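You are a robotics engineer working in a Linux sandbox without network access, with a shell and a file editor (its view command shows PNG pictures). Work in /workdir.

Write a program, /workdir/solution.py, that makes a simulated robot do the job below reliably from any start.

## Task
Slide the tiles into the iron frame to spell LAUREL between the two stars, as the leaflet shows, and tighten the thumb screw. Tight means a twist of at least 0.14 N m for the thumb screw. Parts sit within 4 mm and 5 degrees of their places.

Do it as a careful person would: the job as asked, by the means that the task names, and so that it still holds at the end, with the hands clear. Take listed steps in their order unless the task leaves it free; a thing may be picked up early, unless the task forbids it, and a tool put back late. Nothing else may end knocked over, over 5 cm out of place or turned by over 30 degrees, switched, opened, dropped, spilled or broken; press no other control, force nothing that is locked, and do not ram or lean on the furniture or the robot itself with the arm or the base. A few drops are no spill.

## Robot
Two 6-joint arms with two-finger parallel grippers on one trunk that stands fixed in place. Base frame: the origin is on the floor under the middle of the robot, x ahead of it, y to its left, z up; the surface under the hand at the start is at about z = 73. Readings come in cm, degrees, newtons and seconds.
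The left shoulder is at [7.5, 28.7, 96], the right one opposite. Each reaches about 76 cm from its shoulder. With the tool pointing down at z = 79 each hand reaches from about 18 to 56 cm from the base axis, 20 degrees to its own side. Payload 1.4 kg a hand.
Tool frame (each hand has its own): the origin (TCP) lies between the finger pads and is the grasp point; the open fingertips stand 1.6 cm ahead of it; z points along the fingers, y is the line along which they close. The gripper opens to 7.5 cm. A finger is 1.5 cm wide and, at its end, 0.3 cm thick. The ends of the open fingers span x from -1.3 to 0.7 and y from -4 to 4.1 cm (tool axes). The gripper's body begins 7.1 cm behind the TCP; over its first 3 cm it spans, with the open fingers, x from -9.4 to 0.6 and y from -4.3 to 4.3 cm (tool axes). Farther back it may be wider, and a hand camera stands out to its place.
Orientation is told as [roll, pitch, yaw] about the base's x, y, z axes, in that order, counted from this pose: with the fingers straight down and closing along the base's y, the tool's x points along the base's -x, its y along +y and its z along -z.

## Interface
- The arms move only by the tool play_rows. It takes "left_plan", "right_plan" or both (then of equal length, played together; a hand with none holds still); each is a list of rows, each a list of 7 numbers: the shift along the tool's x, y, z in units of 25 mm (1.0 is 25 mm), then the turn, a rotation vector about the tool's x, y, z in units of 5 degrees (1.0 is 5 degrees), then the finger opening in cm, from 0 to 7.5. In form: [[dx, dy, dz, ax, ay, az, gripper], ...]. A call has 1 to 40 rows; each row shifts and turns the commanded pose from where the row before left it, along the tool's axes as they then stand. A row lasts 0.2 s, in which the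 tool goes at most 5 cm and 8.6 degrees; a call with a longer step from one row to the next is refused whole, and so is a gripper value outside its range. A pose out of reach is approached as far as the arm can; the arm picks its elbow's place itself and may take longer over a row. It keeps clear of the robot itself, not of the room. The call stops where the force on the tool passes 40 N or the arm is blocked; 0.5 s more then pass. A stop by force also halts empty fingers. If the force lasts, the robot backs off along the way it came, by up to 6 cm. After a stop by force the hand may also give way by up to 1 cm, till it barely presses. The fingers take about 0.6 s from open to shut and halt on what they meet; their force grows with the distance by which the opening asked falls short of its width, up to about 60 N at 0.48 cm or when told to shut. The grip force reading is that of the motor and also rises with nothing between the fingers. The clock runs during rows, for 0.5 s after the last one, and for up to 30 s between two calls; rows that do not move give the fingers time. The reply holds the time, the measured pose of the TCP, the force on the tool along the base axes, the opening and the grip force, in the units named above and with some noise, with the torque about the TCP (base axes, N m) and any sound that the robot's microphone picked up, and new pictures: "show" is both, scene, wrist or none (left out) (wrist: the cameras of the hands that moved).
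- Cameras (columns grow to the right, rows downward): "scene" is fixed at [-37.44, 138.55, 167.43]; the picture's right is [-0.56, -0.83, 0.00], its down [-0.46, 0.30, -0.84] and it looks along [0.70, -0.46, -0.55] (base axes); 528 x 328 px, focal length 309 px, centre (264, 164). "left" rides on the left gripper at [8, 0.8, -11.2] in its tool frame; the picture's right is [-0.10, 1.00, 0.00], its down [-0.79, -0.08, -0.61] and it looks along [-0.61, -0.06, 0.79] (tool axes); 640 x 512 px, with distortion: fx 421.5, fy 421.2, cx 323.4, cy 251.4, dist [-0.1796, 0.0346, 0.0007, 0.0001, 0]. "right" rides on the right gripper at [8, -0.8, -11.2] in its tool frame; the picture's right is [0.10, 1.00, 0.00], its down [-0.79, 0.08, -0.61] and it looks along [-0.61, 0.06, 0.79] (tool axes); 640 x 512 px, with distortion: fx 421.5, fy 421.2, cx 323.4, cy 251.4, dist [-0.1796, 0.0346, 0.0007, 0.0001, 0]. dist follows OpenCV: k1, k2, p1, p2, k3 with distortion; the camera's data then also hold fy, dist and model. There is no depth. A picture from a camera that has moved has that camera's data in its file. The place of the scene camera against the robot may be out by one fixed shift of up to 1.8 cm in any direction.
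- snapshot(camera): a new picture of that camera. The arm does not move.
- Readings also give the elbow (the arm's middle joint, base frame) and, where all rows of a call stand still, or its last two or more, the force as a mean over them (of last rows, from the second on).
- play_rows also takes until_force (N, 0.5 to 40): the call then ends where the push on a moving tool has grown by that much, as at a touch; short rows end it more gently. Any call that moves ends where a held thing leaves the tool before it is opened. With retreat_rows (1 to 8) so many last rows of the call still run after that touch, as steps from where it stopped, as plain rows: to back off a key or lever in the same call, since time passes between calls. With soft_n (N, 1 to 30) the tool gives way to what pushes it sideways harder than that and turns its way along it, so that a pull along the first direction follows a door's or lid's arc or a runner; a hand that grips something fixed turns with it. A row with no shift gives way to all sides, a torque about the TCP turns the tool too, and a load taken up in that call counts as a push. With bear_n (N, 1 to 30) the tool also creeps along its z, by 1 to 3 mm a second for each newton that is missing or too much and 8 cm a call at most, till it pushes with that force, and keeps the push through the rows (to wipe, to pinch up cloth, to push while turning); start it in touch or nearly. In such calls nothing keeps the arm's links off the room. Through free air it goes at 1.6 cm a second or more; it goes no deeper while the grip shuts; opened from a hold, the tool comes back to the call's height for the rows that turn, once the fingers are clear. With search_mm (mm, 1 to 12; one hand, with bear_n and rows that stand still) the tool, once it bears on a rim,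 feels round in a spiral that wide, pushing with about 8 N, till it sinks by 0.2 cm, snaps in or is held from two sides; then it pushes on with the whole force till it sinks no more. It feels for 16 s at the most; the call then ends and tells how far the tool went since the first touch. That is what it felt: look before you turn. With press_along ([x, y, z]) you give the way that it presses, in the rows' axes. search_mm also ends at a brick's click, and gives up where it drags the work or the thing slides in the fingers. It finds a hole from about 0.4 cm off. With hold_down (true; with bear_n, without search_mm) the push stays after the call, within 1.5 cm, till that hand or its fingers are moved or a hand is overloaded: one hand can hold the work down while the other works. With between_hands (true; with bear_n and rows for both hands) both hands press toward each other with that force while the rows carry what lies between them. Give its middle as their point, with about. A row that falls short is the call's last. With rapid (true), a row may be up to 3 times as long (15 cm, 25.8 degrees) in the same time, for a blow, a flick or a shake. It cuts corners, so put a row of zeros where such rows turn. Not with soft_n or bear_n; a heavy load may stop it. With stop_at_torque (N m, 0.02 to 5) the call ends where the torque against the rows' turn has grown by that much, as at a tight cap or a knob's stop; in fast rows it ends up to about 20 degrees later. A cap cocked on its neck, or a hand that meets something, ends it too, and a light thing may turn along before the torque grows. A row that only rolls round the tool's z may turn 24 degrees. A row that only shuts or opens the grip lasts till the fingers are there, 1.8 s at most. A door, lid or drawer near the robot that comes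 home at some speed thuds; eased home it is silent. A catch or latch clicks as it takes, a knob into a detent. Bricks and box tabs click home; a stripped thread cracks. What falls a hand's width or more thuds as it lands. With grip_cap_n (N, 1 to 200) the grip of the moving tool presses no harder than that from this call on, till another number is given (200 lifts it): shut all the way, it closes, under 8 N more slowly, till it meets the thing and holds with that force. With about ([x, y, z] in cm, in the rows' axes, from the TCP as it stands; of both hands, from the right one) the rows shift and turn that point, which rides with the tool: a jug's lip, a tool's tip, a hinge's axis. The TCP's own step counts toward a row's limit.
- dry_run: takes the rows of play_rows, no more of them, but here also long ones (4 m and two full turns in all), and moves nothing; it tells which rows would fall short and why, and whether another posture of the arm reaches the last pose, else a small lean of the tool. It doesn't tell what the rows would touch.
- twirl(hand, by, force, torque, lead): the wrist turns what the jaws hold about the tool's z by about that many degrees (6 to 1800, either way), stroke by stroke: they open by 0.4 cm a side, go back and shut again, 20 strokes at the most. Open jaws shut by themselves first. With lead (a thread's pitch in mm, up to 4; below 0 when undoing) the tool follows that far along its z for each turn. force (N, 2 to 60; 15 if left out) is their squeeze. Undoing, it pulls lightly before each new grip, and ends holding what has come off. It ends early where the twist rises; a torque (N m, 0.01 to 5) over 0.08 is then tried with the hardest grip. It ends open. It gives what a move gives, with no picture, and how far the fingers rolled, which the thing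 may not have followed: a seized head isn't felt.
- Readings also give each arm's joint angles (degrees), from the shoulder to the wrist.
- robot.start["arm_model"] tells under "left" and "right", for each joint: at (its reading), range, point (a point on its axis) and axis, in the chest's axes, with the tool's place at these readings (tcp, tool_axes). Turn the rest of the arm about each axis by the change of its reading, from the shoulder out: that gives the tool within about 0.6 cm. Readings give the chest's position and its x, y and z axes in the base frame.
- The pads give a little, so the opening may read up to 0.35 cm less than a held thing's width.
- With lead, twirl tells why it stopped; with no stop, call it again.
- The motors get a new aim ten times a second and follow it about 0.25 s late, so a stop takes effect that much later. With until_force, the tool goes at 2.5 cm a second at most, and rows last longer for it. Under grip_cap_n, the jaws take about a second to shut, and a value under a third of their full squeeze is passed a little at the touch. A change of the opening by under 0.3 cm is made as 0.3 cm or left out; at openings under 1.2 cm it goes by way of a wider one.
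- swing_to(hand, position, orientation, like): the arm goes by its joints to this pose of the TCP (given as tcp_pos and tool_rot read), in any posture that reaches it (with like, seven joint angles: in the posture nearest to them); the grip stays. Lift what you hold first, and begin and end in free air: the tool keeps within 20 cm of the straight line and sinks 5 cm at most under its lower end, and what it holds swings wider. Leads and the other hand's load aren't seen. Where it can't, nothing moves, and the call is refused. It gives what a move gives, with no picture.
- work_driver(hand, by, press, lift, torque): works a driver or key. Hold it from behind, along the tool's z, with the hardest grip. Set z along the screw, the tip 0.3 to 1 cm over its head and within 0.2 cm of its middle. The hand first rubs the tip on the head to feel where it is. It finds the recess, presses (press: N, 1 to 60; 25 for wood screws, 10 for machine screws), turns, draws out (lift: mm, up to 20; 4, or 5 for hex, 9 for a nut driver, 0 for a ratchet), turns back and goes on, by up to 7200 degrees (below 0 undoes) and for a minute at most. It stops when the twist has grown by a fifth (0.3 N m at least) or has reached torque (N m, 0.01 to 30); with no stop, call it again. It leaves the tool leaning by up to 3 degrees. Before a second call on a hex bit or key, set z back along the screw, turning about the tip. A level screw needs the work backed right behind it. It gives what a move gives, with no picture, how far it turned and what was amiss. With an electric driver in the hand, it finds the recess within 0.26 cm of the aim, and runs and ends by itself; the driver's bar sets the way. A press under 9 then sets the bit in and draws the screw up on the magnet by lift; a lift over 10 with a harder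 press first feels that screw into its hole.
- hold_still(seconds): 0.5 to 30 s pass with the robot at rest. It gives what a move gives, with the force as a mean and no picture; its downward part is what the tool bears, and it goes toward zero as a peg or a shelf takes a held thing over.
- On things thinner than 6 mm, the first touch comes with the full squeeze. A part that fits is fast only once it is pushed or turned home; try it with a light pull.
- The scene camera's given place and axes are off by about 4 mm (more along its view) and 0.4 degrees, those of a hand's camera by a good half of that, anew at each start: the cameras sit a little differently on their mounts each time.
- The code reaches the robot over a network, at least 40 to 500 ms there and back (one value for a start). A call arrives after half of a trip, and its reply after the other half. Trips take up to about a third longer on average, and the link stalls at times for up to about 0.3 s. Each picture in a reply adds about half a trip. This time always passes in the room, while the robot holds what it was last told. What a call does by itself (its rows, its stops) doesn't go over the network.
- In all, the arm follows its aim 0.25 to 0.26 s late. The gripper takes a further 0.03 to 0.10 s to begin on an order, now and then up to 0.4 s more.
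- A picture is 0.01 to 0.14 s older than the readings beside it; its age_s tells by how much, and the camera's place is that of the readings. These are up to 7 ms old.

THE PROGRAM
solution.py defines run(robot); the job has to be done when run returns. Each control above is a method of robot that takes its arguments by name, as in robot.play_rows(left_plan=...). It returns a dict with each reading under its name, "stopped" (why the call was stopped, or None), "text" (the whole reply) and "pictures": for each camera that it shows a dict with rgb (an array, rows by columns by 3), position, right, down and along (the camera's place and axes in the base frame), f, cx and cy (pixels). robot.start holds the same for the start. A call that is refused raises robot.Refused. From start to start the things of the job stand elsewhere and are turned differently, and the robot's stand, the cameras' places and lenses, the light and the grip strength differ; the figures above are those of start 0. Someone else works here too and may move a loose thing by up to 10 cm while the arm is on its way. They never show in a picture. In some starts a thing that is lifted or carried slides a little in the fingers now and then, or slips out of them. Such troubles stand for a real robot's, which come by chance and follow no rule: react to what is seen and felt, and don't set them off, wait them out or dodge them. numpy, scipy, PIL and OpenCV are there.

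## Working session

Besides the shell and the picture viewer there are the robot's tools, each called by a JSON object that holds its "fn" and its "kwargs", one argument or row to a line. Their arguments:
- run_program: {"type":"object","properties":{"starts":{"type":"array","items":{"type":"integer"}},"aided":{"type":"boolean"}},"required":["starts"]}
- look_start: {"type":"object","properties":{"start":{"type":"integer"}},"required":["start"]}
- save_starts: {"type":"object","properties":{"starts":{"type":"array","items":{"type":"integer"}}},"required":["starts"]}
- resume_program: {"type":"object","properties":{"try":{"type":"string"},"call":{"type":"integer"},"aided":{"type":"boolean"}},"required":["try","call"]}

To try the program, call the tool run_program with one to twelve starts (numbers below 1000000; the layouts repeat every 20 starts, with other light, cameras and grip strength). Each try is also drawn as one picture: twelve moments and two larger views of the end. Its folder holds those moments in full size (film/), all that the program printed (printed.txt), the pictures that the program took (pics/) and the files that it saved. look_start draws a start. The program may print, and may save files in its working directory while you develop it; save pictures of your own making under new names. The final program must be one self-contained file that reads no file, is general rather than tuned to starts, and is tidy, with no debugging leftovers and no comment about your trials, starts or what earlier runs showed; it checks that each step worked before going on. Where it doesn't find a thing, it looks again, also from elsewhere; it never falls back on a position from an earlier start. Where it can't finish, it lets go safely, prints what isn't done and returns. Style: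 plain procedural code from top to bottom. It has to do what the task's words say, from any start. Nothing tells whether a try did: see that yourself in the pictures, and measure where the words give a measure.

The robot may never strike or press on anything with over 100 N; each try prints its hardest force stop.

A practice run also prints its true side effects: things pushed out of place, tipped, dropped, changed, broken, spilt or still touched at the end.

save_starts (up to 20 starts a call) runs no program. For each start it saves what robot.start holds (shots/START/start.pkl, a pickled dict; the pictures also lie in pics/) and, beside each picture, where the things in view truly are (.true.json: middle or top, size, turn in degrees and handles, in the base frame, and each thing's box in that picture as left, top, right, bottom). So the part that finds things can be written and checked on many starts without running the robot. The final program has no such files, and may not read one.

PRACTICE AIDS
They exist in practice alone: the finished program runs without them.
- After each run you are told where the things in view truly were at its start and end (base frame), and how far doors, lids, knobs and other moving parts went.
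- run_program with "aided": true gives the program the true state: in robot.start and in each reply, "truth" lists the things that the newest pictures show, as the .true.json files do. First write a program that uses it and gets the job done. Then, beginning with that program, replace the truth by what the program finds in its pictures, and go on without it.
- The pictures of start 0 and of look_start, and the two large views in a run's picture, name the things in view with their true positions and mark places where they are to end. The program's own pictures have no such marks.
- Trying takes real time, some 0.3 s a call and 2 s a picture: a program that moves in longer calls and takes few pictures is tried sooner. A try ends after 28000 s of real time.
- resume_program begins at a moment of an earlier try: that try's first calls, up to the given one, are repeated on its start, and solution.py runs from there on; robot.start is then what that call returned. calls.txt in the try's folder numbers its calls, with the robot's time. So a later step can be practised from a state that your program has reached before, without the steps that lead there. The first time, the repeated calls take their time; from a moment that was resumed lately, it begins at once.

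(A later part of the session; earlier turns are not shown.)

```bash
cd /workdir/dev && cat p3_vision.py
```

```text
# ---------------------------------------------------------------- pictures

def look(arm):
    reply = arm["robot"].snapshot(camera=arm["hand"])
    if arm["hand"] + "_tcp_pos" in reply:
        take_readings(arm, reply)
    return make_view(arm, reply["pictures"][arm["hand"]])


def make_view(arm, picture):
    """A hand camera's picture as colour layers, with its lens, its pose and what the gripper hides."""
    r, g, b = cv2.split(cv2.GaussianBlur(np.asarray(picture["rgb"], np.float32), (0, 0), 0.7))
    warm = np.maximum(r, g)
    view = dict(layers=[r, b, 250 * (b - warm) / (b + warm + 20), g - 1.45 * b], green=g,
                focal=np.array([picture["f"], picture["fy"]]), centre=np.array([picture["cx"], picture["cy"]]),
                dist=np.array(picture["dist"], float), pose=chain(arm["pose"], arm["mount"]),
                hidden=np.zeros(r.shape, np.uint8))
    finger = np.array([[x, y, z] for x, z, thick in ((-0.1, 0, 0.33), (1.0, 0, 0.33), (-0.1, 6.9, 2.5), (7.0, 6.9, 2.5))
                       for y in (0, thick)]) + LEFT * arm["width"] / 2
    for side in (-1, 1):
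        hide(view, arm["pose"], finger * [1, side, 1], 3)
    hide(view, arm["pose"], [[x, y, z] for x in (0, 10) for y in (-6, -3, 0, 3, 6) for z in (8.7, 10.5)], 3)
    return view


def project(view, points):
    X = (np.asarray(points, float).reshape(-1, 3) - view["pose"][0]) @ view["pose"][1]
    x, y = np.clip(X[:, :2] / np.maximum(X[:, 2:], 1e-3), -3, 3).T
    k1, k2, p1, p2, k3 = view["dist"]
    r2 = x * x + y * y
    gain = 1 + r2 * (k1 + r2 * (k2 + r2 * k3))
    bent = np.stack([x * gain + 2 * p1 * x * y + p2 * (r2 + 2 * x * x),
                     y * gain + 2 * p2 * x * y + p1 * (r2 + 2 * y * y)], 1)
    return bent * view["focal"] + view["centre"]


def sample(image, pixels, outside=0):
    flat = pixels.reshape(-1, 2).astype(np.float32)
    grid = np.resize(flat, (len(flat) // 1000 + 1, 1000, 2))
    values = cv2.remap(image, grid, None, cv2.INTER_LINEAR, borderValue=outside)
    return values.ravel()[:len(flat)].reshape(pixels.shape[:-1])


def visible(view, pixels):
    return sample(view["hidden"], pixels, 255) == 0


def hide(view, pose, corners, margin):
    """Mark the pixels that a convex thing with these corners covers."""
    hull = cv2.convexHull(np.round(project(view, pose[0] + np.array(corners) @ pose[1].T)).astype(np.int32))
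    cv2.fillConvexPoly(view["hidden"], hull, 255)
    cv2.polylines(view["hidden"], [hull], True, 255, 2 * margin)


def flat_view(view, layer, pose, xs, ys):
    """A layer as it lies on the xy plane of the pose, and where it can be seen."""
    p, R = pose
    pixels = project(view, p + xs[:, None, None] * R[:, 0] + ys[:, None] * R[:, 1]).reshape(len(xs), len(ys), 2)
    return sample(view["layers"][layer], pixels), visible(view, pixels)


def calibrate_mount(arm):
    """Correct the camera's place on the hand by where it sees the open fingertips."""
    view, (p, R) = look(arm), arm["pose"]
    tips = [p + R @ [-0.05, side * (arm["width"] / 2 + 0.15), 0.05] for side in (-1, 1)]
    seen = []
    for u, v in np.round(project(view, tips)).astype(int):
        patch = cv2.resize(view["green"][v - 25:v + 26, u - 25:u + 26], None, fx=4, fy=4)
        dark = patch < (np.percentile(patch, 5) + np.median(patch[:40])) / 2
        _, labels, stats, _ = cv2.connectedComponentsWithStats(dark.astype(np.uint8))
        if len(stats) < 2:
            return False
        rows, columns = np.nonzero(labels == 1 + np.argmax(stats[1:, cv2.CC_STAT_AREA]))
        end = np.array([columns[rows < rows.min() + 12].mean() + 0.5, rows.min()])
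        seen.append(end / 4 - 0.5 + [u - 25, v - 25])
    offset = np.zeros(3)
    for _ in range(3):
        miss = (seen - project(view, tips - offset)).ravel()
        J = np.array([(project(view, tips - offset - 0.01 * e) - project(view, tips - offset)).ravel()
                      for e in np.eye(3)]).T / 0.01
        offset = offset + np.linalg.lstsq(J, miss, rcond=None)[0]
    if np.abs(miss).max() > 2 or np.linalg.norm(offset) > 0.9:
        return False
    arm["mount"] = shifted(arm["mount"], R.T @ offset)
    return True


# ---------------------------------------------------------------- fitting shapes to pictures
# A shape is a function from the camera's place, in the thing's axes, to points on its edges.
# Each row holds the point, the edge's direction, the direction to its brighter side and the layer.

def edge(a, b, bright, layer, step=0.2):
    a, b = np.array(a, float), np.array(b, float)
    points = np.linspace(a, b, max(2, round(np.linalg.norm(b - a) / step)))
    return np.c_[points, np.tile(np.r_[unit(b - a), bright, layer], (len(points), 1))]


def tile_shape(eye):
    """The long sides and the borders of the blue and yellow stripes."""
    edges = []
    for s in (-1, 1):
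        for x, bright, layer in ((2.814, -s, BLUE), (3.097, s, BLUE), (3.23, -s, RED),
                                 (3.76 if s * eye[0] > 3.75 else 3.71, -s, INK)):
            edges.append(edge((s * x, -1.45, 0), (s * x, 1.45, 0), bright * AHEAD, layer, 0.3))
        edges.append(edge((-2.5, s * 1.742, 0), (2.5, s * 1.742, 0), -s * LEFT, BLUE))
    return np.vstack(edges)


def frame_shape(eye):
    """The frame's outline against the board, seen from the robot's side."""
    half, foot, wall, lip, length = 4.245, -0.655, 0.43, 0.98, 30.4
    edges = [edge((-half, a, foot), (-half, b, foot), -AHEAD, RED)
             for a, b in ((0.2, 1.1), (3.7, 5.0), (8.5, 12.0), (18.5, 22.0), (25.8, 26.9))]
    edges.append(edge((half, 0.2, wall), (half, BAY_LENGTH - 0.7, wall), AHEAD, RED))
    edges.append(edge((half, BAY_LENGTH, wall + 0.15), (half, BAY_LENGTH, lip - 0.1), -LEFT, RED))
    edges.append(edge((half, BAY_LENGTH + 0.2, lip), (half, length - 0.3, lip), AHEAD, RED, 0.4))
    z = 0 if eye[1] > 0 else -0.2
    edges.append(edge((-3, 0, z), (3, 0, z), -LEFT, RED))
    if eye[1] < length:
        edges.append(edge((-3.8, length, lip), (3.8, length, lip), LEFT, RED))
    scroll = np.array([[4.354, 5.25, -0.18], [4.964, 8.26, -0.18], [6.566, 11.27, -0.18], [7.03, 13.6, -0.18]])
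    for half_scroll in (scroll, scroll * [1, -1, 1] + 30.96 * LEFT):
        for rod in (half_scroll * [-1, 1, 1], half_scroll[1:]):
            for a, b in zip(rod, rod[1:]):
                across = unit(np.cross(b - a, a - eye))
                for out in (across, -across):
                    edges.append(edge(a + 0.15 * (b - a) + 0.19 * out, b - 0.15 * (b - a) + 0.19 * out, out, RED, 0.3))
    edges = np.vstack(edges)
    x, z = edges[:, 0], edges[:, 2]
    return edges[(x <= half) | (z + (eye[2] - z) * (x - half) / np.maximum(x - eye[0], 0.1) > lip + 0.2)]


def screw_parts():
    """Points on the rims of head, collar and thread."""
    return [np.array([[r * np.cos(a), r * np.sin(a), z - SCREW_LENGTH] for r, z in rims
                      for a in np.linspace(0, 2 * np.pi, round(50 * r), endpoint=False)]) for rims in SCREW_RIMS]


def across(sight):
    """Two axes at right angles to the line of sight, as columns."""
    return np.linalg.svd(sight[None])[2][1:].T


def flatten(points, eye, plane):
    """Where the eye sees the points on the plane through the origin that faces it."""
    return np.float32(points @ plane / (1 - points @ eye / (eye @ eye))[..., None])


def screw_shape(eye):
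    """The outline of the brass screw."""
    plane = across(eye)
    hulls = [part[cv2.convexHull(flatten(part, eye, plane), returnPoints=False)[:, 0]] for part in screw_parts()]
    edges = []
    for hull in hulls:
        others = [flatten(other, eye, plane) for other in hulls if other is not hull]
        for a, b in zip(hull, np.roll(hull, 1, 0)):
            for point in np.linspace(a, b, 2 * max(1, round(np.linalg.norm(b - a) / 0.12)) + 1)[1::2]:
                if all(cv2.pointPolygonTest(other, flatten(point, eye, plane), True) < -0.08 for other in others):
                    edges.append(np.r_[point, unit(b - a), hull.mean(0) - point, BRASS])
    return np.array(edges)


def edge_strength(view, edges, pixels, along, normal):
    """How well each of the trial pixels (edge point, trial, 2) looks like its edge."""
    strength = np.zeros(pixels.shape[:2])
    for layer, image in enumerate(view["layers"]):
        k = edges[:, 9] == layer
        if k.any():
            for t in (-1.5, 0, 1.5):
                centre = pixels[k] + t * along[k, None]
                strength[k] += sample(image, centre + normal[k, None]) - sample(image, centre - normal[k, None])
    return strength / 3 * visible(view, pixels)


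def fit(view, guess, shape, search=10, slack=5.0):
    """The pose near the guess at which the shape's edges lie on those of the picture.

    search is how many pixels, and slack about how many degrees, the guess may be off.
    Gives the pose, the share of the edge points in sight that agree, and their number.
    """
    p, R = guess
    stiffness = np.repeat([1 / 2.0, 1 / np.radians(slack)], 3) ** 2
    for stage, span in enumerate((8, 6, 4, 3, 3)):
        edges = shape(R.T @ (view["pose"][0] - p))
        points = p + edges[:, :3] @ R.T
        pixels = project(view, points)
        along = unit(project(view, points + 0.02 * edges[:, 3:6] @ R.T) - pixels + 1e-9)
        normal = along[:, ::-1] * [1, -1]
        bright = project(view, points + 0.02 * edges[:, 6:9] @ R.T) - pixels
        normal *= np.sign((normal * bright).sum(1))[:, None]
        if stage == 0:
            steps = np.arange(-search, search + 1, 2.0)
            shifts = np.stack(np.meshgrid(steps, steps), -1).reshape(-1, 2)
            score = np.clip(edge_strength(view, edges, pixels[:, None] + shifts, along, normal), 0, 25).sum(0)
            pixels = pixels + shifts[np.argmax(cv2.GaussianBlur(score.reshape(len(steps), -1), (0, 0), 1))]
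        seen = visible(view, pixels)
        if seen.sum() < 15:
            return guess, 0.0, 0
        edges, pixels, along, normal = edges[seen], pixels[seen], along[seen], normal[seen]

        offsets = np.arange(-span - 1, span + 1.1, 0.5)
        profile = edge_strength(view, edges, pixels[:, None] + offsets[:, None] * normal[:, None], along, normal)
        k = 1 + np.argmax((profile * np.exp(-0.5 * (offsets / span / 1.5) ** 2))[:, 1:-1], 1)
        before, peak, after = (profile[np.arange(len(k)), k + i] for i in (-1, 0, 1))
        found = (peak > 6) & (peak >= before) & (peak >= after)
        fine = 0.25 * found * (before - after) / np.minimum(before - 2 * peak + after, -1e-6)
        targets = pixels + (offsets[k] + fine)[:, None] * normal

        for scale in (span, span / 2, span / 4):
            points = p + edges[:, :3] @ R.T
            pixels = project(view, points)
            miss = ((targets - pixels) * normal).sum(1)
            nudges = [*np.eye(3), *(np.cross(e, points - p) for e in np.eye(3))]
            J = np.stack([((project(view, points + 1e-4 * n) - pixels) * normal).sum(1) for n in nudges], 1) / 1e-4
            weight = found / (1 + (miss / scale) ** 2) ** 2
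            back = np.r_[guess[0] - p, turn_of(guess[1] @ R.T)]
            step = np.linalg.solve(J.T @ (weight[:, None] * J) + np.diag(stiffness),
                                   J.T @ (weight * miss) + stiffness * back)
            p, R = p + step[:3], turn(step[3:]) @ R
    good = found & (np.abs(miss) < 1.2)
    return (p, R), good.mean(), good.sum()


# ---------------------------------------------------------------- finding the things

def glyph(letter):
    k = GLYPH_NAMES.index(letter)
    cells = np.array([[".+#".index(c) / 2 for c in row.split()[k]] for row in GLYPHS.split("\n")[1:-1]], np.float32)
    return cv2.GaussianBlur(cv2.resize(cells, (60, 75)), (0, 0), 1.5)


def ink_on(view, pose, half_width=1.5):
    """The dark strokes round the origin of the pose, upright and in the scale of the glyphs."""
    red, seen = flat_view(view, RED, pose, np.linspace(2.22, -2.22, 75),
                          np.linspace(half_width + 0.175, -half_width - 0.175, round(half_width * 40) + 8))
    white = cv2.morphologyEx(red, cv2.MORPH_CLOSE, np.ones((21, 25)))
    ink = np.clip(((white - red) / (white + 10) - 0.1) / 0.3, 0, 1) * seen
    return cv2.GaussianBlur(ink, (0, 0), 2)[:, 4:-4], seen[:, 4:-4]


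def likeness(a, b, seen):
    if seen.mean() < 0.6:
        return 0.0
    a, b = a[seen] - a[seen].mean(), b[seen] - b[seen].mean()
    return a @ b / np.sqrt((a @ a + 1) * (b @ b + 1))


def read_tile(view, guess, search, slack=10.0):
    """The tile near the guess as (letter, pose), or None."""
    pose, share, count = fit(view, guess, tile_shape, search, slack)
    if share < 0.7 or count < 70:
        return None
    ink, seen = ink_on(view, pose)
    scores = [(likeness(ink, glyph(letter)[::way, ::way], seen), letter, way)
              for letter in GLYPH_NAMES for way in ((1,) if letter == "*" else (1, -1))]
    (best, letter, way), (second, _, _) = sorted(scores, reverse=True)[:2]
    if best < 0.7 or best - second < 0.06:
        return None
    return letter, pose if way > 0 else chain(pose, at(yaw=180))


def table_map(view, layer, height, cell):
    """A layer as seen from above at this height, and the function from its cells to places."""
    corner = np.array([15.0, view["pose"][0][1] - 40])
    image, seen = flat_view(view, layer, at(*corner, height), np.arange(0, 58, cell), np.arange(0, 80, cell))
    return image, seen, lambda cells: corner + cell * np.asarray(cells)


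def find_tiles(view):
    """All tiles in sight, found by their pairs of blue stripes."""
    height, eye = TABLE + 3, view["pose"][0]
    ink, seen, place = table_map(view, INK, height, 0.1)
    _, labels, stats, _ = cv2.connectedComponentsWithStats(((ink > 30) & seen).astype(np.uint8))
    stripes, tiles = [], []
    for k in np.flatnonzero((stats[:, cv2.CC_STAT_AREA] > 40) & (stats[:, cv2.CC_STAT_AREA] < 450)):
        points = place(np.argwhere(labels == k))
        spread, axes = np.linalg.eigh(np.cov(points.T))
        width, length = np.sqrt(12 * np.abs(spread))
        if width < 1.2 and 2.2 < length < 4.8:
            stripes.append((points.mean(0), axes[:, 1], length))
    for i, (a, axis_a, length_a) in enumerate(stripes):
        for b, axis_b, length_b in stripes[:i]:
            apart, way = np.linalg.norm(b - a), unit(b - a if b[0] > a[0] else a - b)
            if (5.2 < apart < 9 and 1.5 < 2 * apart / (length_a + length_b) < 2.6
                    and max(abs(way @ axis_a), abs(way @ axis_b)) < 0.35):
                middle = eye + (np.r_[(a + b) / 2, height] - eye) * 6.97 / apart
                tile = read_tile(view, at(*middle, yaw=np.degrees(np.arctan2(way[1], way[0]))), 4)
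                if tile:
                    tiles.append(tile)
    return tiles


def fit_frame(view, guess, search):
    """The frame near the guess, laid level about the place of its channel nearest to the camera, or None."""
    pose, share, count = fit(view, guess, frame_shape, search, 2.0)
    if share < 0.6 or count < 55 or tilt_of(pose[1]) > 5:
        return None
    near = at(y=np.clip(seen_from(pose, view["pose"])[0][1], 0, CHANNEL_LENGTH))
    return chain(at(*chain(pose, near)[0], yaw=angles_of(pose[1])[2]), undo(near))


def find_frame(view):
    """The frame, found by the dark rectangle of its open end, or None."""
    height, cell = TABLE + 2.4, 0.25
    red, seen, place = table_map(view, RED, height, cell)
    dark = (seen * np.where(red < 0.42 * np.percentile(red[seen], 85), 1, -1)).astype(np.float32)
    x, y = np.mgrid[-40:41, -40:41] * cell
    best = []
    for yaw in range(-30, 31, 3):
        u, v, _ = np.tensordot(angles(yaw=-yaw)[:, :2], [x, y + 4], 1)
        inside, around = (abs(u) < 4.2) & (v > 0) & (v < 12), (abs(u) < 6.2) & (v > -2.5) & (v < 6)
        pattern = (inside / inside.sum() - (around & ~inside) / (around & ~inside).sum()).astype(np.float32)
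        score = cv2.filter2D(dark, -1, pattern, borderType=cv2.BORDER_CONSTANT)
        best.append((score.max(), yaw, np.unravel_index(score.argmax(), score.shape)))
    score, yaw, cells = max(best)
    return fit_frame(view, at(*(place(cells) - [0, 4]), height - 0.2, yaw=yaw), 14) if score > 1.2 else None


def fit_screw(view, guess, search, slack, held=False):
    """The screw near the guess, or None. Between shut fingers its rim shows against them."""
    if held:
        view = dict(view, hidden=np.zeros_like(view["hidden"]))
    (p, R), share, _ = fit(view, guess, screw_shape, search, slack)
    span = np.linspace(-0.5, 0.5, 6)
    brass = brass_on(view, (p, across(p - view["pose"][0])), span)
    if share < 0.45 or brass.mean() < 0.5:
        return None
    return p, turn(np.cross(guess[1][:, 2], R[:, 2])) @ guess[1]


def brass_on(view, pose, span):
    """A square of the pose's xy plane with 1 for brass, -1 for anything else and 0 where it is hidden."""
    (brass, seen), (red, _) = (flat_view(view, layer, pose, span, span) for layer in (BRASS, RED))
    return np.float32(seen * np.clip((brass / (red + 20) - 0.17) / 0.06, -1, 1))


def spot_screw(view):
    """Roughly where the screw's head is, found as a brass disc, or None."""
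    height, cell = TABLE + 3, 0.15
    brass, seen, place = table_map(view, BRASS, height, cell)
    brass = 250 * brass / (table_map(view, RED, height, cell)[0] + 20)
    radius = np.hypot(*np.mgrid[-20:21, -20:21]) * cell
    disc, ring = radius < 1.2, (radius > 2.1) & (radius < 3)
    score = cv2.filter2D(brass, -1, disc / disc.sum()) - cv2.filter2D(np.maximum(brass, -20), -1, ring / ring.sum())
    score *= cv2.erode(seen.astype(np.uint8), disc.astype(np.uint8))
    return np.r_[place(np.unravel_index(score.argmax(), score.shape)), height] if score.max() > 20 else None


def find_screw(view, near, votes=0.0):
    """The screw near this place, however it rests, as (pose, votes) or None.

    Each way of resting gets as its votes the area of brass that its outline covers.
    Those of earlier pictures from other sides are added to them.
    """
    cell, eye = 0.1, view["pose"][0] - near
    plane, parts = across(eye), screw_parts()
    brass = brass_on(view, (near, plane), cell * np.arange(-50, 51))
    matches = []
    for R in (angles(pitch=tilt, yaw=yaw) for tilt, yaw in SCREW_RESTS):
        tries = []
        for size in 1.04 ** np.arange(-6, 7):
            cover = np.zeros((57, 57), np.uint8)
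            for part in parts:
                corners = 28 + size * flatten(part @ R.T, eye / size, plane)[:, ::-1] / cell
                cv2.fillConvexPoly(cover, cv2.convexHull(np.int32(16 * corners)), 255, cv2.LINE_AA, 4)
            _, area, _, (j, i) = cv2.minMaxLoc(cv2.matchTemplate(brass, np.float32(cover / 255), cv2.TM_CCORR))
            tries.append((area * cell ** 2, view["pose"][0] + (plane @ [i - 22, j - 22] * cell - eye) / size))
        area, place = max(tries, key=lambda match: match[0])
        matches.append((area, (place, R)))
    votes = votes + np.array([area for area, _ in matches])
    screw = fit_screw(view, matches[np.argmax(votes)][1], 4, 6.0)
    return (screw, votes) if screw and TABLE - 1.5 < screw[0][2] < TABLE + 6.5 else None


def find_hole(view, floor):
    """The pose of the screw hole, found as a dark disc near the origin of this pose of the floor, or None."""
    cell = 0.03
    span = cell * np.arange(-40, 41)
    red, seen = flat_view(view, RED, floor, span, span)
    if seen.mean() < 0.5:
        return None
    dark = seen * np.clip(1 - red / np.percentile(red[seen], 45), 0, 0.5)
    radius = cell * np.hypot(*np.mgrid[-18:19, -18:19])
    disc, ring = radius < 0.3, (radius > 0.34) & (radius < 0.54)
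    score = cv2.filter2D(dark, -1, disc / disc.sum() - ring / ring.sum())[16:-16, 16:-16]
    i, j = np.unravel_index(score.argmax(), score.shape)
    return chain(floor, at(span[i + 16], span[j + 16])) if score.max() > 0.18 else None


def tile_in_channel(view, frame, letter, low, high):
    """Where between low and high along the channel this letter stands upright, or None."""
    half = (high - low) / 2 + 1.5
    ink, seen = ink_on(view, chain(frame, at(0, (low + high) / 2, TILE_THICKNESS)), half)
    pattern = glyph(letter)
    scores = [likeness(ink[:, k:k + 60], pattern, seen[:, k:k + 60]) for k in range(ink.shape[1] - 59)]
    return high - 0.05 * np.argmax(scores) if max(scores) > 0.7 else None
```

```bash
cd /workdir/dev && cat p4_job.py
```

```text
# ---------------------------------------------------------------- looking round

class Stuck(Exception):
    """The job cannot go on."""


def take_arm(job, hand):
    """The arm of this hand, once the other one is out of its way."""
    park(job["left" if hand == "right" else "right"])
    return job[hand]


def apart(a, b):
    return np.linalg.norm((a[0] - b[0])[:2])


def forget_tile(job, pose):
    job["tiles"] = [tile for tile in job["tiles"] if apart(tile[1], pose) > 2.5]


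def note_tile(job, letter, pose):
    forget_tile(job, pose)
    job["tiles"].append((letter, pose))


def home_of(index):
    return CHANNEL_LENGTH - (index + 0.5) * TILE_WIDTH


def loose_tiles(job, letter):
    """The known tiles with this letter that are not yet at home in the frame."""
    def at_home(pose):
        (x, y, _), R = seen_from(job["frame"], pose)
        return abs(x) < 1.5 and R[0, 0] > 0.98 and any(SIGN[k] == letter and abs(y - home_of(k)) < 2.5
                                                       for k in range(job["placed"]))
    return [pose for name, pose in job["tiles"] if name == letter and not at_home(pose)]


def level(arm, view, up):
    """Take this direction of the view for the vertical, which tells how the arm's readings lean."""
    arm.update(bend=turn(np.cross(unit(up), UP)) @ arm["bend"], levelled=True)
    take_readings(arm, arm["reply"])
    view["pose"] = chain(arm["pose"], arm["mount"])


def scan(job, arm):
    """Note all that this hand's camera sees."""
    view = look(arm)
    tiles = find_tiles(view)
    if len(tiles) > 1 and not arm["levelled"]:
        level(arm, view, np.median([pose[1][:, 2] for _, pose in tiles], axis=0))
        tiles = find_tiles(view)
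    for tile in tiles:
        note_tile(job, *tile)
    job["screw"] = find_screw(view) or job["screw"]
    if arm["hand"] == "right":
        job["frame"] = find_frame(view) or job["frame"]


def view_of(arm, x, y):
    """A pose from which the camera sees this place and its surroundings below the fingertips."""
    poses = [chain(at(x, y, TABLE + 3, pitch=-pitch), at(-5, 0, 20)) for pitch in (10, 15, 20, 25, 30)]
    return next((pose for pose in poses if in_reach(arm, pose)), None)


def search(job, what, found, near=None):
    """Look over the table from one place after another, beginning near a given pose, until found()."""
    places = [(x, side * y) for x, y in ((50, 22), (46, 10), (60, 28), (34, 8), (44, 40), (60, 8), (32, 28))
              for side in (1, -1)]
    if near:
        places = [near[0][:2]] + sorted(places, key=lambda place: np.linalg.norm(near[0][:2] - place))
    for x, y in places:
        if found():
            return
        hand = "left" if y > 4 else "right"
        pose = view_of(job[hand], x, y)
        if pose:
            arm = take_arm(job, hand)
            arm["grip"] = WIDE
            travel(arm, pose, CLEAR, pace=4)
            scan(job, arm)
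    if not found():
        raise Stuck(what + " is nowhere to be seen")


def measure_frame(job, view, tile):
    """Bring the frame's pose up to date from a close picture with this tile before it. True if it shows the frame."""
    hide(view, tile, [[x * TILE_LENGTH, y * TILE_WIDTH, z] for x in (-0.5, 0.5) for y in (-0.5, 0.5)
                      for z in (0, -TILE_THICKNESS)], 2)
    frame = fit_frame(view, job["frame"], 24) or find_frame(view)
    job["frame"] = frame or job["frame"]
    return frame is not None


def measure_tile(view, letter, guess):
    """The pose of the tile with this letter that lies at the guess or near it, or None."""
    tile = read_tile(view, guess, 30)
    if tile and tile[0] == letter:
        return tile[1]
    poses = [pose for name, pose in find_tiles(view) if name == letter and apart(pose, guess) < 3]
    return poses[0] if poses else None


# ---------------------------------------------------------------- tiles

def tile_grasps(flips=(0,)):
    """Poses of the hand on a tile. Leaning the fingers forward lets the arm reach farther."""
    return [chain(at(yaw=flip), at(-0.8, 0, 0.15 - TILE_THICKNESS, pitch=-lean))
            for lean in (22, 28, 34, 12, 0, -12) for flip in flips]


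def backed_off(pose, by=3.5):
    return chain(pose, at(z=by))


def can_take(arm, tile, grasp):
    return in_reach(arm, chain(tile, grasp), backed_off(chain(tile, grasp)))


def grasp_for_frame(job, tile):
    """A grasp with which the right hand can take this tile and set it into the frame, or None."""
    bay = chain(job["frame"], at(0, 3, TILE_THICKNESS, pitch=NOSE_DOWN))
    return next((grasp for grasp in tile_grasps() if can_take(job["right"], tile, grasp)
                 and in_reach(job["right"], chain(bay, grasp))), None)


def is_seated(job, tile):
    """Whether the tile lies upright on the floor of the bay."""
    (x, y, z), R = seen_from(job["frame"], tile)
    rises_by = z + np.abs(R[2, :2]) @ [TILE_LENGTH / 2, TILE_WIDTH / 2] - TILE_THICKNESS
    return abs(x) < 0.6 and 1.5 < y < BAY_LENGTH and R[0, 0] > 0.99 and rises_by < 0.28


def hover_over(job, arm, letter, tile, grasp):
    """Bring the open hand over the tile and give its pose as seen from there, or None."""
    forget_tile(job, tile)
    arm["grip"] = TILE_WIDTH + 2
    travel(arm, backed_off(chain(tile, grasp)), CLEAR)
    view = look(arm)
    seen = measure_tile(view, letter, tile)
    if seen and tilt_of(seen[1]) < 2:
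        level(arm, view, seen[1][:, 2] + UP)
        seen = measure_tile(view, letter, seen)
    if seen is None:
        search(job, f"the {letter} tile", lambda: loose_tiles(job, letter), near=tile)
        return None
    note_tile(job, letter, seen)
    if arm["hand"] == "right" and apart(seen, chain(job["frame"], at(y=3))) < 3:
        measure_frame(job, view, seen)
    return seen


def pick_tile(job, arm, letter, tile, grasp):
    """Take the tile below the hand and lift it. Gives its pose in the hand, or None."""
    move(arm, backed_off(chain(tile, grasp), 1.8), chain(tile, grasp), pace=1.0)
    for _ in range(3):
        tile = measure_tile(look(arm), letter, tile)
        if tile is None:
            break
        miss = tile[1].T @ (arm["pose"][0] - chain(tile, grasp)[0])
        if abs(miss[0]) < 0.5 and abs(miss[1]) < 0.4 and abs(miss[2]) < 0.15:
            break
        move(arm, chain(tile, grasp), pace=1.0, touching=True)
    if tile is not None:
        set_grip(arm, 0, grip_cap_n=TILE_SQUEEZE)
        if abs(arm["width"] - TILE_WIDTH) < 0.45 and rise(arm, max(1.2, CARRY - arm["pose"][0][2])):
            lifted = measure_tile(look(arm), letter, chain(arm["pose"], undo(grasp)))
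            if lifted and np.linalg.norm(seen_from(lifted, arm["pose"])[0] - grasp[0]) < 1.5:
                forget_tile(job, tile)
                return seen_from(arm["pose"], lifted)
    return None


def let_go(arm):
    """Open the fingers a little and lift them clear."""
    set_grip(arm, min(WIDE, max(arm["width"] + 1, TILE_WIDTH + 1)))
    rise(arm, 2.5)


def lost_tile(job, arm, letter):
    """Withdraw from a tile that is not held as it should be, and find where it lies now."""
    where = arm["pose"]
    if abs(arm["width"] - TILE_WIDTH) < 0.45:
        move(arm, (np.r_[where[0][:2], TABLE], where[1]), pace=0.5, touching=True, until_force=8)
    let_go(arm)
    job["tiles"] = [tile for tile in job["tiles"] if tile[0] != letter or apart(tile[1], where) > 6]
    known = len(loose_tiles(job, letter))
    search(job, f"the {letter} tile", lambda: len(loose_tiles(job, letter)) > known, near=where)


def plan_relay(job, tile):
    """A hand, a grasp and a pose on the free table from which the right hand can go on with the tile."""
    others = [pose for _, pose in job["tiles"] if apart(pose, tile) > 1] + [job["screw"]] * bool(job["screw"])
    spots = [at(job["frame"][0][0] - 13.5, y, TABLE + TILE_THICKNESS, yaw=yaw)
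             for y in (0, -9, 9) for yaw in (0, 45, -45, 90, -90)]
    spots = [spot for spot in spots if all(apart(spot, other) > 8.5 for other in others)]
    for hand in ("left", "right") if tile[0][1] > 0 else ("right", "left"):
        for grasp in tile_grasps(flips=(0, 180)):
            if can_take(job[hand], tile, grasp):
                for spot in spots:
                    if can_take(job[hand], spot, grasp) and grasp_for_frame(job, spot):
                        return hand, grasp, spot
    raise Stuck("a tile lies out of reach")


def relay_tile(job, letter, tile):
    """Move a tile that is too far or the wrong way round to the free table in front of the frame."""
    hand, grasp, spot = plan_relay(job, tile)
    arm = take_arm(job, hand)
    tile = hover_over(job, arm, letter, tile, grasp)
    if tile is None:
        return
    held = pick_tile(job, arm, letter, tile, grasp)
    if held:
        goal = chain(spot, undo(held))
        if travel(arm, shifted(goal, 1.2 * UP), CARRY, pace=2.5):
            move(arm, shifted(goal, -0.5 * UP), pace=0.5, touching=True)
            note_tile(job, letter, chain(arm["pose"], held))
            return let_go(arm)
    lost_tile(job, arm, letter)


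def seat_tile(job, arm, letter, held):
    """Set the held tile into the open bay: far end first, up against the far wall, then level.

    Gives the tile's pose after letting go, or None if it did not get that far.
    """
    room = min(BAY_LENGTH, home_of(job["placed"]) + TILE_WIDTH / 2 - 0.5)
    y = room - TILE_WIDTH / 2 - 0.65

    def hand_at(x, z, pitch):
        far_edge = at(TILE_LENGTH / 2, 0, -TILE_THICKNESS)
        return chain(job["frame"], at(TILE_LENGTH / 2 + x, y, z, pitch=pitch), undo(far_edge), undo(held))

    if not travel(arm, hand_at(-0.35, 2.0, NOSE_DOWN), CARRY, pace=2.5):
        return None
    for height in (1.0, 1.0, 1.0, 1.0):
        view = look(arm)
        tile = measure_tile(view, letter, chain(arm["pose"], held))
        if tile is None or not measure_frame(job, view, tile):
            return None
        held = seen_from(arm["pose"], tile)
        miss = hand_at(-0.35, height, NOSE_DOWN)[0] - arm["pose"][0]
        if np.abs(miss[:2]).max() < 0.2 and abs(miss[2]) < 0.5:
            break
        if not move(arm, hand_at(-0.35, height, NOSE_DOWN), pace=0.8):
            return None
    move(arm, hand_at(-0.35, -0.3, NOSE_DOWN), hand_at(0.4, -0.3, NOSE_DOWN), hand_at(0.4, -0.3, 0),
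         pace=0.4, touching=True)
    set_grip(arm, PUSH_OPENING)
    view = look(arm)
    tile = measure_tile(view, letter, chain(job["frame"], at(0, y, TILE_THICKNESS)))
    return tile if tile and measure_frame(job, view, tile) else None


def pusher(frame, y, height, lean):
    """The hand's pose with the right fingertip here in the channel and the left one above the tiles."""
    return chain(frame, at(-1.0, y, height, roll=17, pitch=-lean), at(y=PUSH_OPENING / 2))


def pushing_tip(arm, frame):
    return seen_from(frame, chain(arm["pose"], at(y=-arm["width"] / 2)))[0]


def plan_push(job, hands, start, end):
    """The first of these hands, with its lean, that can push from start to end without stretching."""
    for elbow in (58, 45, 30):
        for hand in hands:
            for lean in (22, 28, 34):
                if in_reach(job[hand], *(pusher(job["frame"], y, 0, lean) for y in (start, end)), elbow=elbow):
                    return hand, lean
    raise Stuck("the channel is out of reach")


def measure_channel(view, frame, letter, low, expected, high):
    """The frame, its floor set by the tile with this letter, and the tile's place along it or None."""
    frame = fit_frame(view, frame, 36) or frame
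    y = tile_in_channel(view, frame, letter, low, high)
    tile = measure_tile(view, letter, chain(frame, at(0, y or expected, TILE_THICKNESS)))
    if tile is None:
        return frame, y
    x, y, z = seen_from(frame, tile)[0]
    return chain(frame, at(x, 0, z - TILE_THICKNESS)), y


def push_home(job, letter, y):
    """Slide the tile that is this far along the channel up to the others. Gives how far it got."""
    arm, frame, home = job["right"], job["frame"], home_of(job["placed"])
    half, in_sight, stalls = TILE_WIDTH / 2, True, 0
    while stalls < 4:
        side, way = y - half, home + 1.5 - y
        end = side + way / np.ceil(way / 8.5)
        hand, lean = plan_push(job, (arm["hand"], "left", "right"), side, end)
        pushing = in_sight and hand == arm["hand"]
        arm = take_arm(job, hand)
        arm["grip"] = PUSH_OPENING
        if pushing:
            _, tip, height = pushing_tip(arm, frame)
            if height > 0.6 or not -1.2 < tip - side < 0.15:
                tip = side - 0.7
                travel(arm, pusher(frame, tip, 0.2, lean), frame[0][2] + 2, pace=1.0)
            else:
                move(arm, pusher(frame, tip, 0.2, lean), pace=1.0, touching=True)
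            move(arm, pusher(frame, end, 0.2, lean), pace=0.8, touching=True, until_force=10)
        else:
            travel(arm, pusher(frame, side - 0.7, 2.0 + stalls, lean), CLEAR)
        expected = np.clip(pushing_tip(arm, frame)[1] + half, y, home)
        frame, seen = measure_channel(look(arm), frame, letter, y - 1.5, expected, home + 1)
        in_sight = seen is not None
        stalls += not in_sight or (pushing and seen < y + 0.5)
        y = seen or y
        if pushing and in_sight and end > home - half + 1 and y > home - 0.6:
            break
    move(arm, shifted(arm["pose"], -0.7 * frame[1][:, 1]), pace=1.0, touching=True)
    return y


def insert_tile(job, letter):
    """One go at the next tile, from wherever it lies. True once it is at home."""
    search(job, f"the {letter} tile", lambda: loose_tiles(job, letter))
    tile = min(loose_tiles(job, letter), key=lambda pose: (not is_seated(job, pose),
                                                          grasp_for_frame(job, pose) is None, -pose[0][0]))
    grasp = grasp_for_frame(job, tile)
    if grasp is None:
        relay_tile(job, letter, tile)
        return False
    arm = take_arm(job, "right")
    tile = hover_over(job, arm, letter, tile, grasp)
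    if tile is None:
        return False
    held = pick_tile(job, arm, letter, tile, grasp)
    tile = held and seat_tile(job, arm, letter, held)
    if not (tile and is_seated(job, tile)):
        lost_tile(job, arm, letter)
        return False
    y = push_home(job, letter, seen_from(job["frame"], tile)[0][1])
    if y > home_of(job["placed"]) - 1.5:
        return True
    if y + TILE_WIDTH / 2 > BAY_LENGTH + 0.3:
        raise Stuck(f"the {letter} tile jams in the channel")
    note_tile(job, letter, chain(job["frame"], at(0, y, TILE_THICKNESS)))
    return False


# ---------------------------------------------------------------- the job

def prepare(job):
    for hand in ("left", "right"):
        park(job[hand])
        calibrate_mount(job[hand])
    search(job, "the frame", lambda: job["frame"] and job["left"]["levelled"] and job["right"]["levelled"])


def run(robot):
    job = dict(left=new_arm(robot, "left"), right=new_arm(robot, "right"), tiles=[], frame=None, screw=None, placed=0)
    try:
        prepare(job)
        for letter in SIGN:
            if not any(insert_tile(job, letter) for _ in range(8)):
                raise Stuck(f"the {letter} tile does not go in")
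            job["placed"] += 1
    except (Stuck, robot.Refused) as trouble:
        print("Not finished:", trouble)
    park(job["right"])
    park(job["left"])
```

```bash
cd /workdir/dev && cat tail.py resume.py env.py; echo ------; cat /tmp/common.py; echo ------; cat /tmp/x.py; echo -----; cat /tmp/a.py; cat moves.py pics.py crops.py; ls /workdir /workdir/*/ | head -80
```

```text
# ================================================================ development harness
import pickle as _pickle, time as _time, sys as _sys, traceback as _tb
np.set_printoptions(precision=2, suppress=True, linewidth=200)
_LOG = dict(views=[], n=0, t=0, truth=None)
def _f(pose): return 'None' if not pose else '(%.2f %.2f %.2f | %.1f %.1f %.1f)' % (*pose[0], *angles_of(pose[1]))
def _say(*a): print('[%d %.0fs]' % (_LOG['n'], _LOG['t']), *a)
class _Proxy:
    def __init__(s, r): s._r = r; s.start = r.start; s.Refused = r.Refused
    def __getattr__(s, name):
        def call(**k):
            _LOG['n'] += 1
            if _LOG['n'] > _LOG.get('limit', 9999): raise KeyError('limit')
            try: r = getattr(s._r, name)(**k)
            except s.Refused as e:
                _say('REFUSED', name, e); raise
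            _LOG['t'] = r.get('t', _LOG['t']); _LOG['last'] = r
            _LOG.setdefault('calls', []).append((_LOG['n'], name, k, {a: b for a, b in r.items() if a != 'pictures'}))
            if r.get('truth'): _LOG['truth'] = r['truth']
            extra = [l for l in r['text'].split('\n') if not l.startswith(('left_', 'right_', 'chest', 't:', 'truth', 'pictures', 'right joints', 'left joints', 'stopped'))]
            if r.get('stopped') or 'out of reach' in r['text'] or name in ('twirl',) or any('sound' in l or 'heard' in l for l in extra) or _LOG['n'] < 0: _say('REPLY', name, r.get('stopped'), ' / '.join(extra)[:500])
            return r
        return call
_look = look
def look(arm):
    v = _look(arm)
    _LOG['views'].append(dict(n=_LOG['n'], hand=arm['hand'], pose=arm['pose'], mount=arm['mount'], width=arm['width'], by=_sys._getframe(1).f_code.co_name,
        lens={k: x for k, x in _LOG['last']['pictures'][arm['hand']].items() if k != 'rgb'}, truth=_LOG['truth'], frame=_LOG.get('job', {}).get('frame'), fits=[]))
    return v
_fit = fit
def fit(view, guess, shape, search=10, slack=5.0):
    r = _fit(view, guess, shape, search, slack)
    if _LOG['views']: _LOG['views'][-1]['fits'].append((shape.__name__, guess, search, slack, r))
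    return r
def _trace(name, show):
    f = globals()[name]
    def g(*a, **k):
        r = f(*a, **k)
        t = show(r, *a, **k)
        if t: _say(name, t)
        return r
    globals()[name] = g
def _rel(p): return _f(seen_from(_LOG['job']['frame'], p)) if p else 'None'
def _lastfit(): 
    f = _LOG['views'][-1]['fits']; return ' '.join('%s:%.2f/%d' % (x[0][0], x[4][1], x[4][2]) for x in f[-4:])
def _mt(r, view, letter, guess):
    arm = _LOG['job'][_LOG['views'][-1]['hand']]
    return '%s %s hand-in-tile %s in-frame %s w %.2f F %s %s' % (_LOG['views'][-1]['by'], letter, _f(r and seen_from(r, arm['pose'])), _rel(r), arm['width'], arm['reply'][arm['hand'] + '_wrist_force'], _lastfit())
_trace('measure_tile', _mt)
_trace('measure_frame', lambda r, job, view, tile: None if r else 'FAILED ' + _lastfit())
_trace('measure_channel', lambda r, view, frame, letter, low, expected, high: '%s y %s exp %.2f tip %s frame %s %s' % (_LOG['views'][-1]['hand'], r[1] and round(r[1], 2), expected, pushing_tip(_LOG['job'][_LOG['views'][-1]['hand']], r[0]), _f(r[0]), _lastfit()))
_trace('calibrate_mount', lambda r, arm: '%s %s' % (r, arm['mount'][0]))
_trace('scan', lambda r, job, arm: '%s bend %s tiles %s frame %s screw %s' % (arm['hand'], np.degrees(turn_of(arm['bend'])), ' '.join('%s(%.1f %.1f %.1f %.0f)' % (l, *p[0], angles_of(p[1])[2]) for l, p in job['tiles']), _f(job['frame']), job['screw'] and job['screw'][0]))
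_trace('insert_tile', lambda r, job, letter: '%s -> %s' % (letter, r))
_lost = lost_tile
def lost_tile(job, arm, letter):
    _say('LOST', letter, 'w', arm['width']); return _lost(job, arm, letter)
_LOG['moves'] = []
_move = move
def move(arm, *poses, **k):
    q0, lag = arm['q'], arm['lag'].copy()
    r = _move(arm, *poses, **k)
    qt = inverse(arm, tcp_for(arm, poses[-1]), arm['q'])[0]; qc = inverse(arm, arm['aim'], arm['q'])[0]
    _LOG['moves'].append(dict(n=_LOG['n'], hand=arm['hand'], by=_sys._getframe(1).f_code.co_name, q0=q0, qt=qt, qc=qc, q=arm['q'], lag=lag, k=k, goal=poses[-1], pose=arm['pose'], F=arm['reply'][arm['hand'] + '_wrist_force'], done=r))
    return r
_prepare = prepare
def prepare(job):
    _LOG['job'] = job; return _prepare(job)
_run = run
def run(robot):
    try:
        (globals().get('experiment') or _run)(_Proxy(robot))
    except KeyError as e:
        print('KeyError', e, '' if 'limit' in str(e) else _tb.format_exc())
    except Exception:
        print('EXCEPTION', _tb.format_exc())
    _say('END')
    _pickle.dump(_LOG['moves'], open('moves.pkl', 'wb'))
    _pickle.dump(_LOG['calls'], open('calls.pkl', 'wb'))
    _pickle.dump(_LOG['views'], open('views.pkl', 'wb'))
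def tr(name='thumb screw'):
    return [(t['centre'], t['yaw'], t['tilt'], t['foot_top_z']) for t in (_LOG['truth'] or []) if t['name'] == name]
def resumed(robot, run):
    job = _pickle.load(open('/workdir/runs/%s/job.pkl' % run, 'rb'))
    for h in ('left', 'right'):
        job[h]['robot'] = robot; take_readings(job[h], robot.start)
    _LOG['job'] = job
    return job
def say_text(r):
    print('   ', ' / '.join(l for l in r['text'].split('\n') if not l.startswith(('left_', 'chest', 'truth', 'pictures', 'right_elbow', 'right_joint', 'right joints')))[:700])
def save(job, **more):
    _pickle.dump({k: ({a: b for a, b in v.items() if a != 'robot'} if k in ('left', 'right') else v) for k, v in dict(job, **more).items()}, open('job.pkl', 'wb'))
import sys,pickle,time,json,glob; sys.path.insert(0,'/workdir/dev')
import os
src=''.join(open(f'/workdir/dev/{f}.py').read() for f in ('p1_head','p2_arm','p3_vision','p4_job','p5_screw','p6_run') if os.path.exists(f'/workdir/dev/{f}.py'))
exec(src)
np.set_printoptions(precision=2,suppress=True,linewidth=170)
class Fake:
    class Refused(Exception): pass
    def swing_to(s,**k): return s.start
    def snapshot(s,camera): return s.cur
def fake(st):
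    rb=Fake(); rb.start=pickle.load(open(f'/workdir/shots/{st}/start.pkl','rb'))
    return rb,{h:new_arm(rb,h) for h in ('left','right')}
def overlay(view,rgb,items):
    im=np.ascontiguousarray(rgb[:,:,::-1]).copy()
    s=4; im=cv2.resize(im,None,fx=s,fy=s,interpolation=cv2.INTER_CUBIC)
    for pose,shape in items:
        e=shape(pose[1].T@(view['pose'][0]-pose[0])); px=project(view,pose[0]+e[:,:3]@pose[1].T)
        for u,ok in zip(px,visible(view,px)): cv2.circle(im,tuple(np.round((u+.5)*s-.5).astype(int)),2,(0,255,0) if ok else (0,0,255),-1)
    return im
def load_views(run):
    V=pickle.load(open(run+'/views.pkl','rb'))
    F=[f for f in sorted(glob.glob(run+'/pics/*.png'),key=lambda f:int(f.split('/')[-1].split('_')[0])) if '/000_' not in f]
    for v,f in zip(V,F): v['file']=f
    return {v['n']:v for v in V}
def view_from(v):
    rgb=cv2.imread(v['file'])[:,:,::-1]
    w=make_view(v,dict(v['lens'],rgb=rgb)); w['rgb']=rgb; return w
def fp(pose): return 'None' if not pose else '(%.2f %.2f %.2f | %.1f %.1f %.1f)' % (*pose[0], *angles_of(pose[1]))
def small(view,items,s=1.0):
    im=np.ascontiguousarray(view['rgb'][:,:,::-1]).copy(); im=((im/255.)**0.7*255).astype(np.uint8)
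    for pose,shape in items:
        e=shape(pose[1].T@(view['pose'][0]-pose[0])); px=project(view,pose[0]+e[:,:3]@pose[1].T)
        for u,ok in zip(px,visible(view,px)):
            if ok: cv2.circle(im,tuple(np.round(u*16).astype(int)),14,(0,255,0),-1,cv2.LINE_AA,4)
    return cv2.resize(im[::-1,::-1],None,fx=s,fy=s)
------
def measure(job, st, update=False, tag=''):
    arm = job['right']
    view = look(arm); s = fit_screw(view, chain(arm['pose'], st['held']), 12, 8.0, arm['width'] < 3)
    if s:
        s = chain(s, at(yaw=-angles_of(seen_from(chain(arm['pose'], st['held']), s)[1])[2]))
        st['held'] = seen_from(arm['pose'], s)
        for part in screw_parts(): hide(view, s, part, 1)
    t = fit(view, st['star'], tile_shape, 16, 1.0)
    if t[1] > 0.7 and t[2] > 45: st['star'] = at(*t[0][0], yaw=angles_of(t[0][1])[2])
    h = find_hole(view, chain(st['star'], st['hole']))
    if h and update: st['hole'] = seen_from(st['star'], h)
    H = chain(st['star'], st['hole'])
    _say(tag, 'screw in hole', _f(s and seen_from(H, s)), 'held', _f(st['held']), 'hole', update and h and seen_from(st['star'], h)[0], 'hand', arm['pose'][0], 'F', arm['reply']['right_wrist_force'], arm['reply']['right_torque'], _lastfit(), tr())
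    return s and seen_from(H, s)[0]
def goal_of(st, h, yaw): return chain(st['star'], st['hole'], at(z=h, yaw=yaw), undo(st['held']))
_creep = creep
def creep(arm, goal, **k):
    n = _LOG['n']; e0 = arm['pose'][0] - goal[0]
    _creep(arm, goal, **k); _say('   creep', _LOG['n'] - n, e0, '->', arm['pose'][0] - goal[0])
def see(job, st, guess, search, tag=''):
    arm = job['right']
    view = look(arm); s = fit_screw(view, guess, search, 1.0, arm['width'] < 3)
    if s:
        for part in screw_parts(): hide(view, s, part, 1)
    t = fit(view, st['star'], tile_shape, 24, 2.0)
    if t[1] > 0.7 and t[2] > 45: st['star'] = at(*t[0][0], yaw=angles_of(t[0][1])[2])
    H = chain(st['star'], st['hole'])
    _say(tag, 'in hole', s and seen_from(H, s)[0], 'hand', s and seen_from(at(*s[0], yaw=angles_of(arm['pose'][1])[2]), arm['pose'])[0], 'yaw %.0f' % angles_of(arm['pose'][1])[2], 'w', arm['width'], 'F', arm['reply']['right_wrist_force'], arm['reply']['right_torque'], _lastfit(), tr())
    return s
def spin(arm, point, by, step=6, **options):
    count = int(np.ceil(abs(by) / step))
    down = FLIP @ arm["pose"][1].T @ -UP
    about = FINGERTIP + FLIP @ seen_from(arm["pose"], (point, np.eye(3)))[0]
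    done = play(arm, [[0, 0, 0, *(down * by / count / 5), arm["grip"]]] * count, about=[float(v) for v in about], **options)
    if done: arm["aim"] = chain(arm["aim"], (about, turn(down * np.radians(by))), (-about, np.eye(3)))
    return done
------
def experiment(robot):
    job = resumed(robot, '026_start12'); st = job['st']; arm = job['right']; screw = job['screw']
    grasp = chain(at(z=SCREW_MIDDLE, pitch=-10), at(-0.5, 0, -0.1))
    for _ in range(3):
        move(arm, chain(screw, grasp), pace=1.0, touching=True)
        screw = at(*(see(job, st, screw, 20, '  aim') or screw)[0], yaw=100)
        if np.abs(arm["pose"][0] - chain(screw, grasp)[0]).max() < 0.2: break
    set_grip(arm, 0, grip_cap_n=50)
    print('   gripped', arm['width'], arm['reply']['right_grip_force'], arm['reply']['right_torque'])
    for k in range(22):
        done = spin(arm, screw[0], 1 if k < 12 else 2, step=0.5)
        look(arm)
        print(k, done, 'aim %.1f yaw %.1f' % (angles_of(arm['aim'][1] @ FLIP)[2], angles_of(arm['tcp'][1] @ FLIP)[2]), arm['reply']['right_torque'], arm['reply']['right_wrist_force'], tr(), [l for l in arm['reply']['text'].split('\n') if 'sound' in l or 'hear' in l])
    set_grip(arm, 4.2)
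    look(arm); print(tr())
-----
exec(open('/workdir/dev/env.py').read())
import collections
for run in ('014_start0','014_start1','014_start12','015_start0','018_start12','020_start12','022_start12','026_start12'):
    V=load_views('/workdir/runs/'+run); k=0
    for n,v in V.items():
        tt=[(t['centre'],t['tilt']) for t in (v['truth'] or []) if t['name']=='thumb screw']
        if run[:3]=='014' and v['by']!='scan': continue
        if v['width']<3 or k>5: continue
        k+=1
        w=view_from(v); t0=time.time(); near=spot_screw(w); r=None if near is None else find_screw(w,near)
        top='' if not r else ' '.join('%s:%.2f'%(SCREW_RESTS[i],r[1][i]) for i in np.argsort(-r[1])[:4])
        print(run,n,v['by'],tt,near,fp(r and r[0]),top,'%.1fs'%(time.time()-t0))
import pickle,sys,numpy as np
np.set_printoptions(precision=2,suppress=True,linewidth=220,floatmode='fixed',sign=' ')
M=pickle.load(open(sys.argv[1]+'/moves.pkl','rb'))
a,b=(int(sys.argv[2]),int(sys.argv[3])) if len(sys.argv)>3 else (0,9999)
for m in M:
    if a<=m['n']<=b: print('%3d %s %-9s'%(m['n'],m['hand'][0],m['by'][:9]),'err',m['pose'][0]-m['goal'][0],'go',np.clip(m['qt']-m['q0'],-9.9,9.9)[:4],'lead',(m['qc']-m['qt'])[:4],'lag',(m['qc']-m['q'])[:4],'Fz',m['F'][2])
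import sys,pickle,glob,subprocess
# pics.py run cols scale call...   (montage of the looks at these call numbers)
run=sys.argv[1]; V=pickle.load(open(run+'/views.pkl','rb'))
F=[f for f in sorted(glob.glob(run+'/pics/*.png'),key=lambda f:int(f.split('/')[-1].split('_')[0])) if '/000_' not in f]
by={v['n']:f for v,f in zip(V,F)}
subprocess.run(['python','/workdir/dev/mont.py','/tmp/m.png',sys.argv[2],sys.argv[3],'1']+[by[int(n)] for n in sys.argv[4:]])
import sys
exec(open('/workdir/dev/env.py').read())
V=load_views('/workdir/runs/'+sys.argv[1]); ims=[]
for n in map(int,sys.argv[2:]):
    v=V[n]; w=view_from(v)
    im=small(w,[(f[4][0],globals()[f[0]]) for f in v['fits'] if f[0]=='screw_shape'][-1:],1)
    ims.append(cv2.resize(im[190:420,170:430],None,fx=1.4,fy=1.4,interpolation=cv2.INTER_CUBIC)); cv2.putText(ims[-1],str(n),(5,20),0,0.7,(0,255,255),2)
while len(ims)%4 and len(ims)>4: ims.append(ims[0]*0)
cv2.imwrite('/tmp/m.png',np.vstack([np.hstack(ims[i:i+4]) for i in range(0,len(ims),4)]))
/workdir:
dev
pics
runs
shots
solution.py
start0

/workdir/dev/:
base.py
build.sh
cam.py
crops.py
env.py
kin.py
mont.py
motion0.py
moves.py
p1_head.py
p2_arm.py
p3_vision.py
p4_job.py
pics.py
refine.py
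refine2.py
resume.py
tail.py
test_v.py
test_v2.py
vision0.py
zoom.py

/workdir/pics/:

/workdir/runs/:
002_start0
003_start0
004_start0
004_start1
004_start12
005_start0
006_start0
007_start0
007_start1
008_start0
009_start0
010_start0
011_start1
012_start0
012_start1
013_start0
014_start0
014_start1
014_start12
015_start0
016_start12
017_start12
018_start12
019_start12
020_start12
021_start12
022_start12
023_start12
024_start12
025_start12
026_start12
027_start12

/workdir/shots/:
0
1
10
11
12
13
14
15
16
17
18
```

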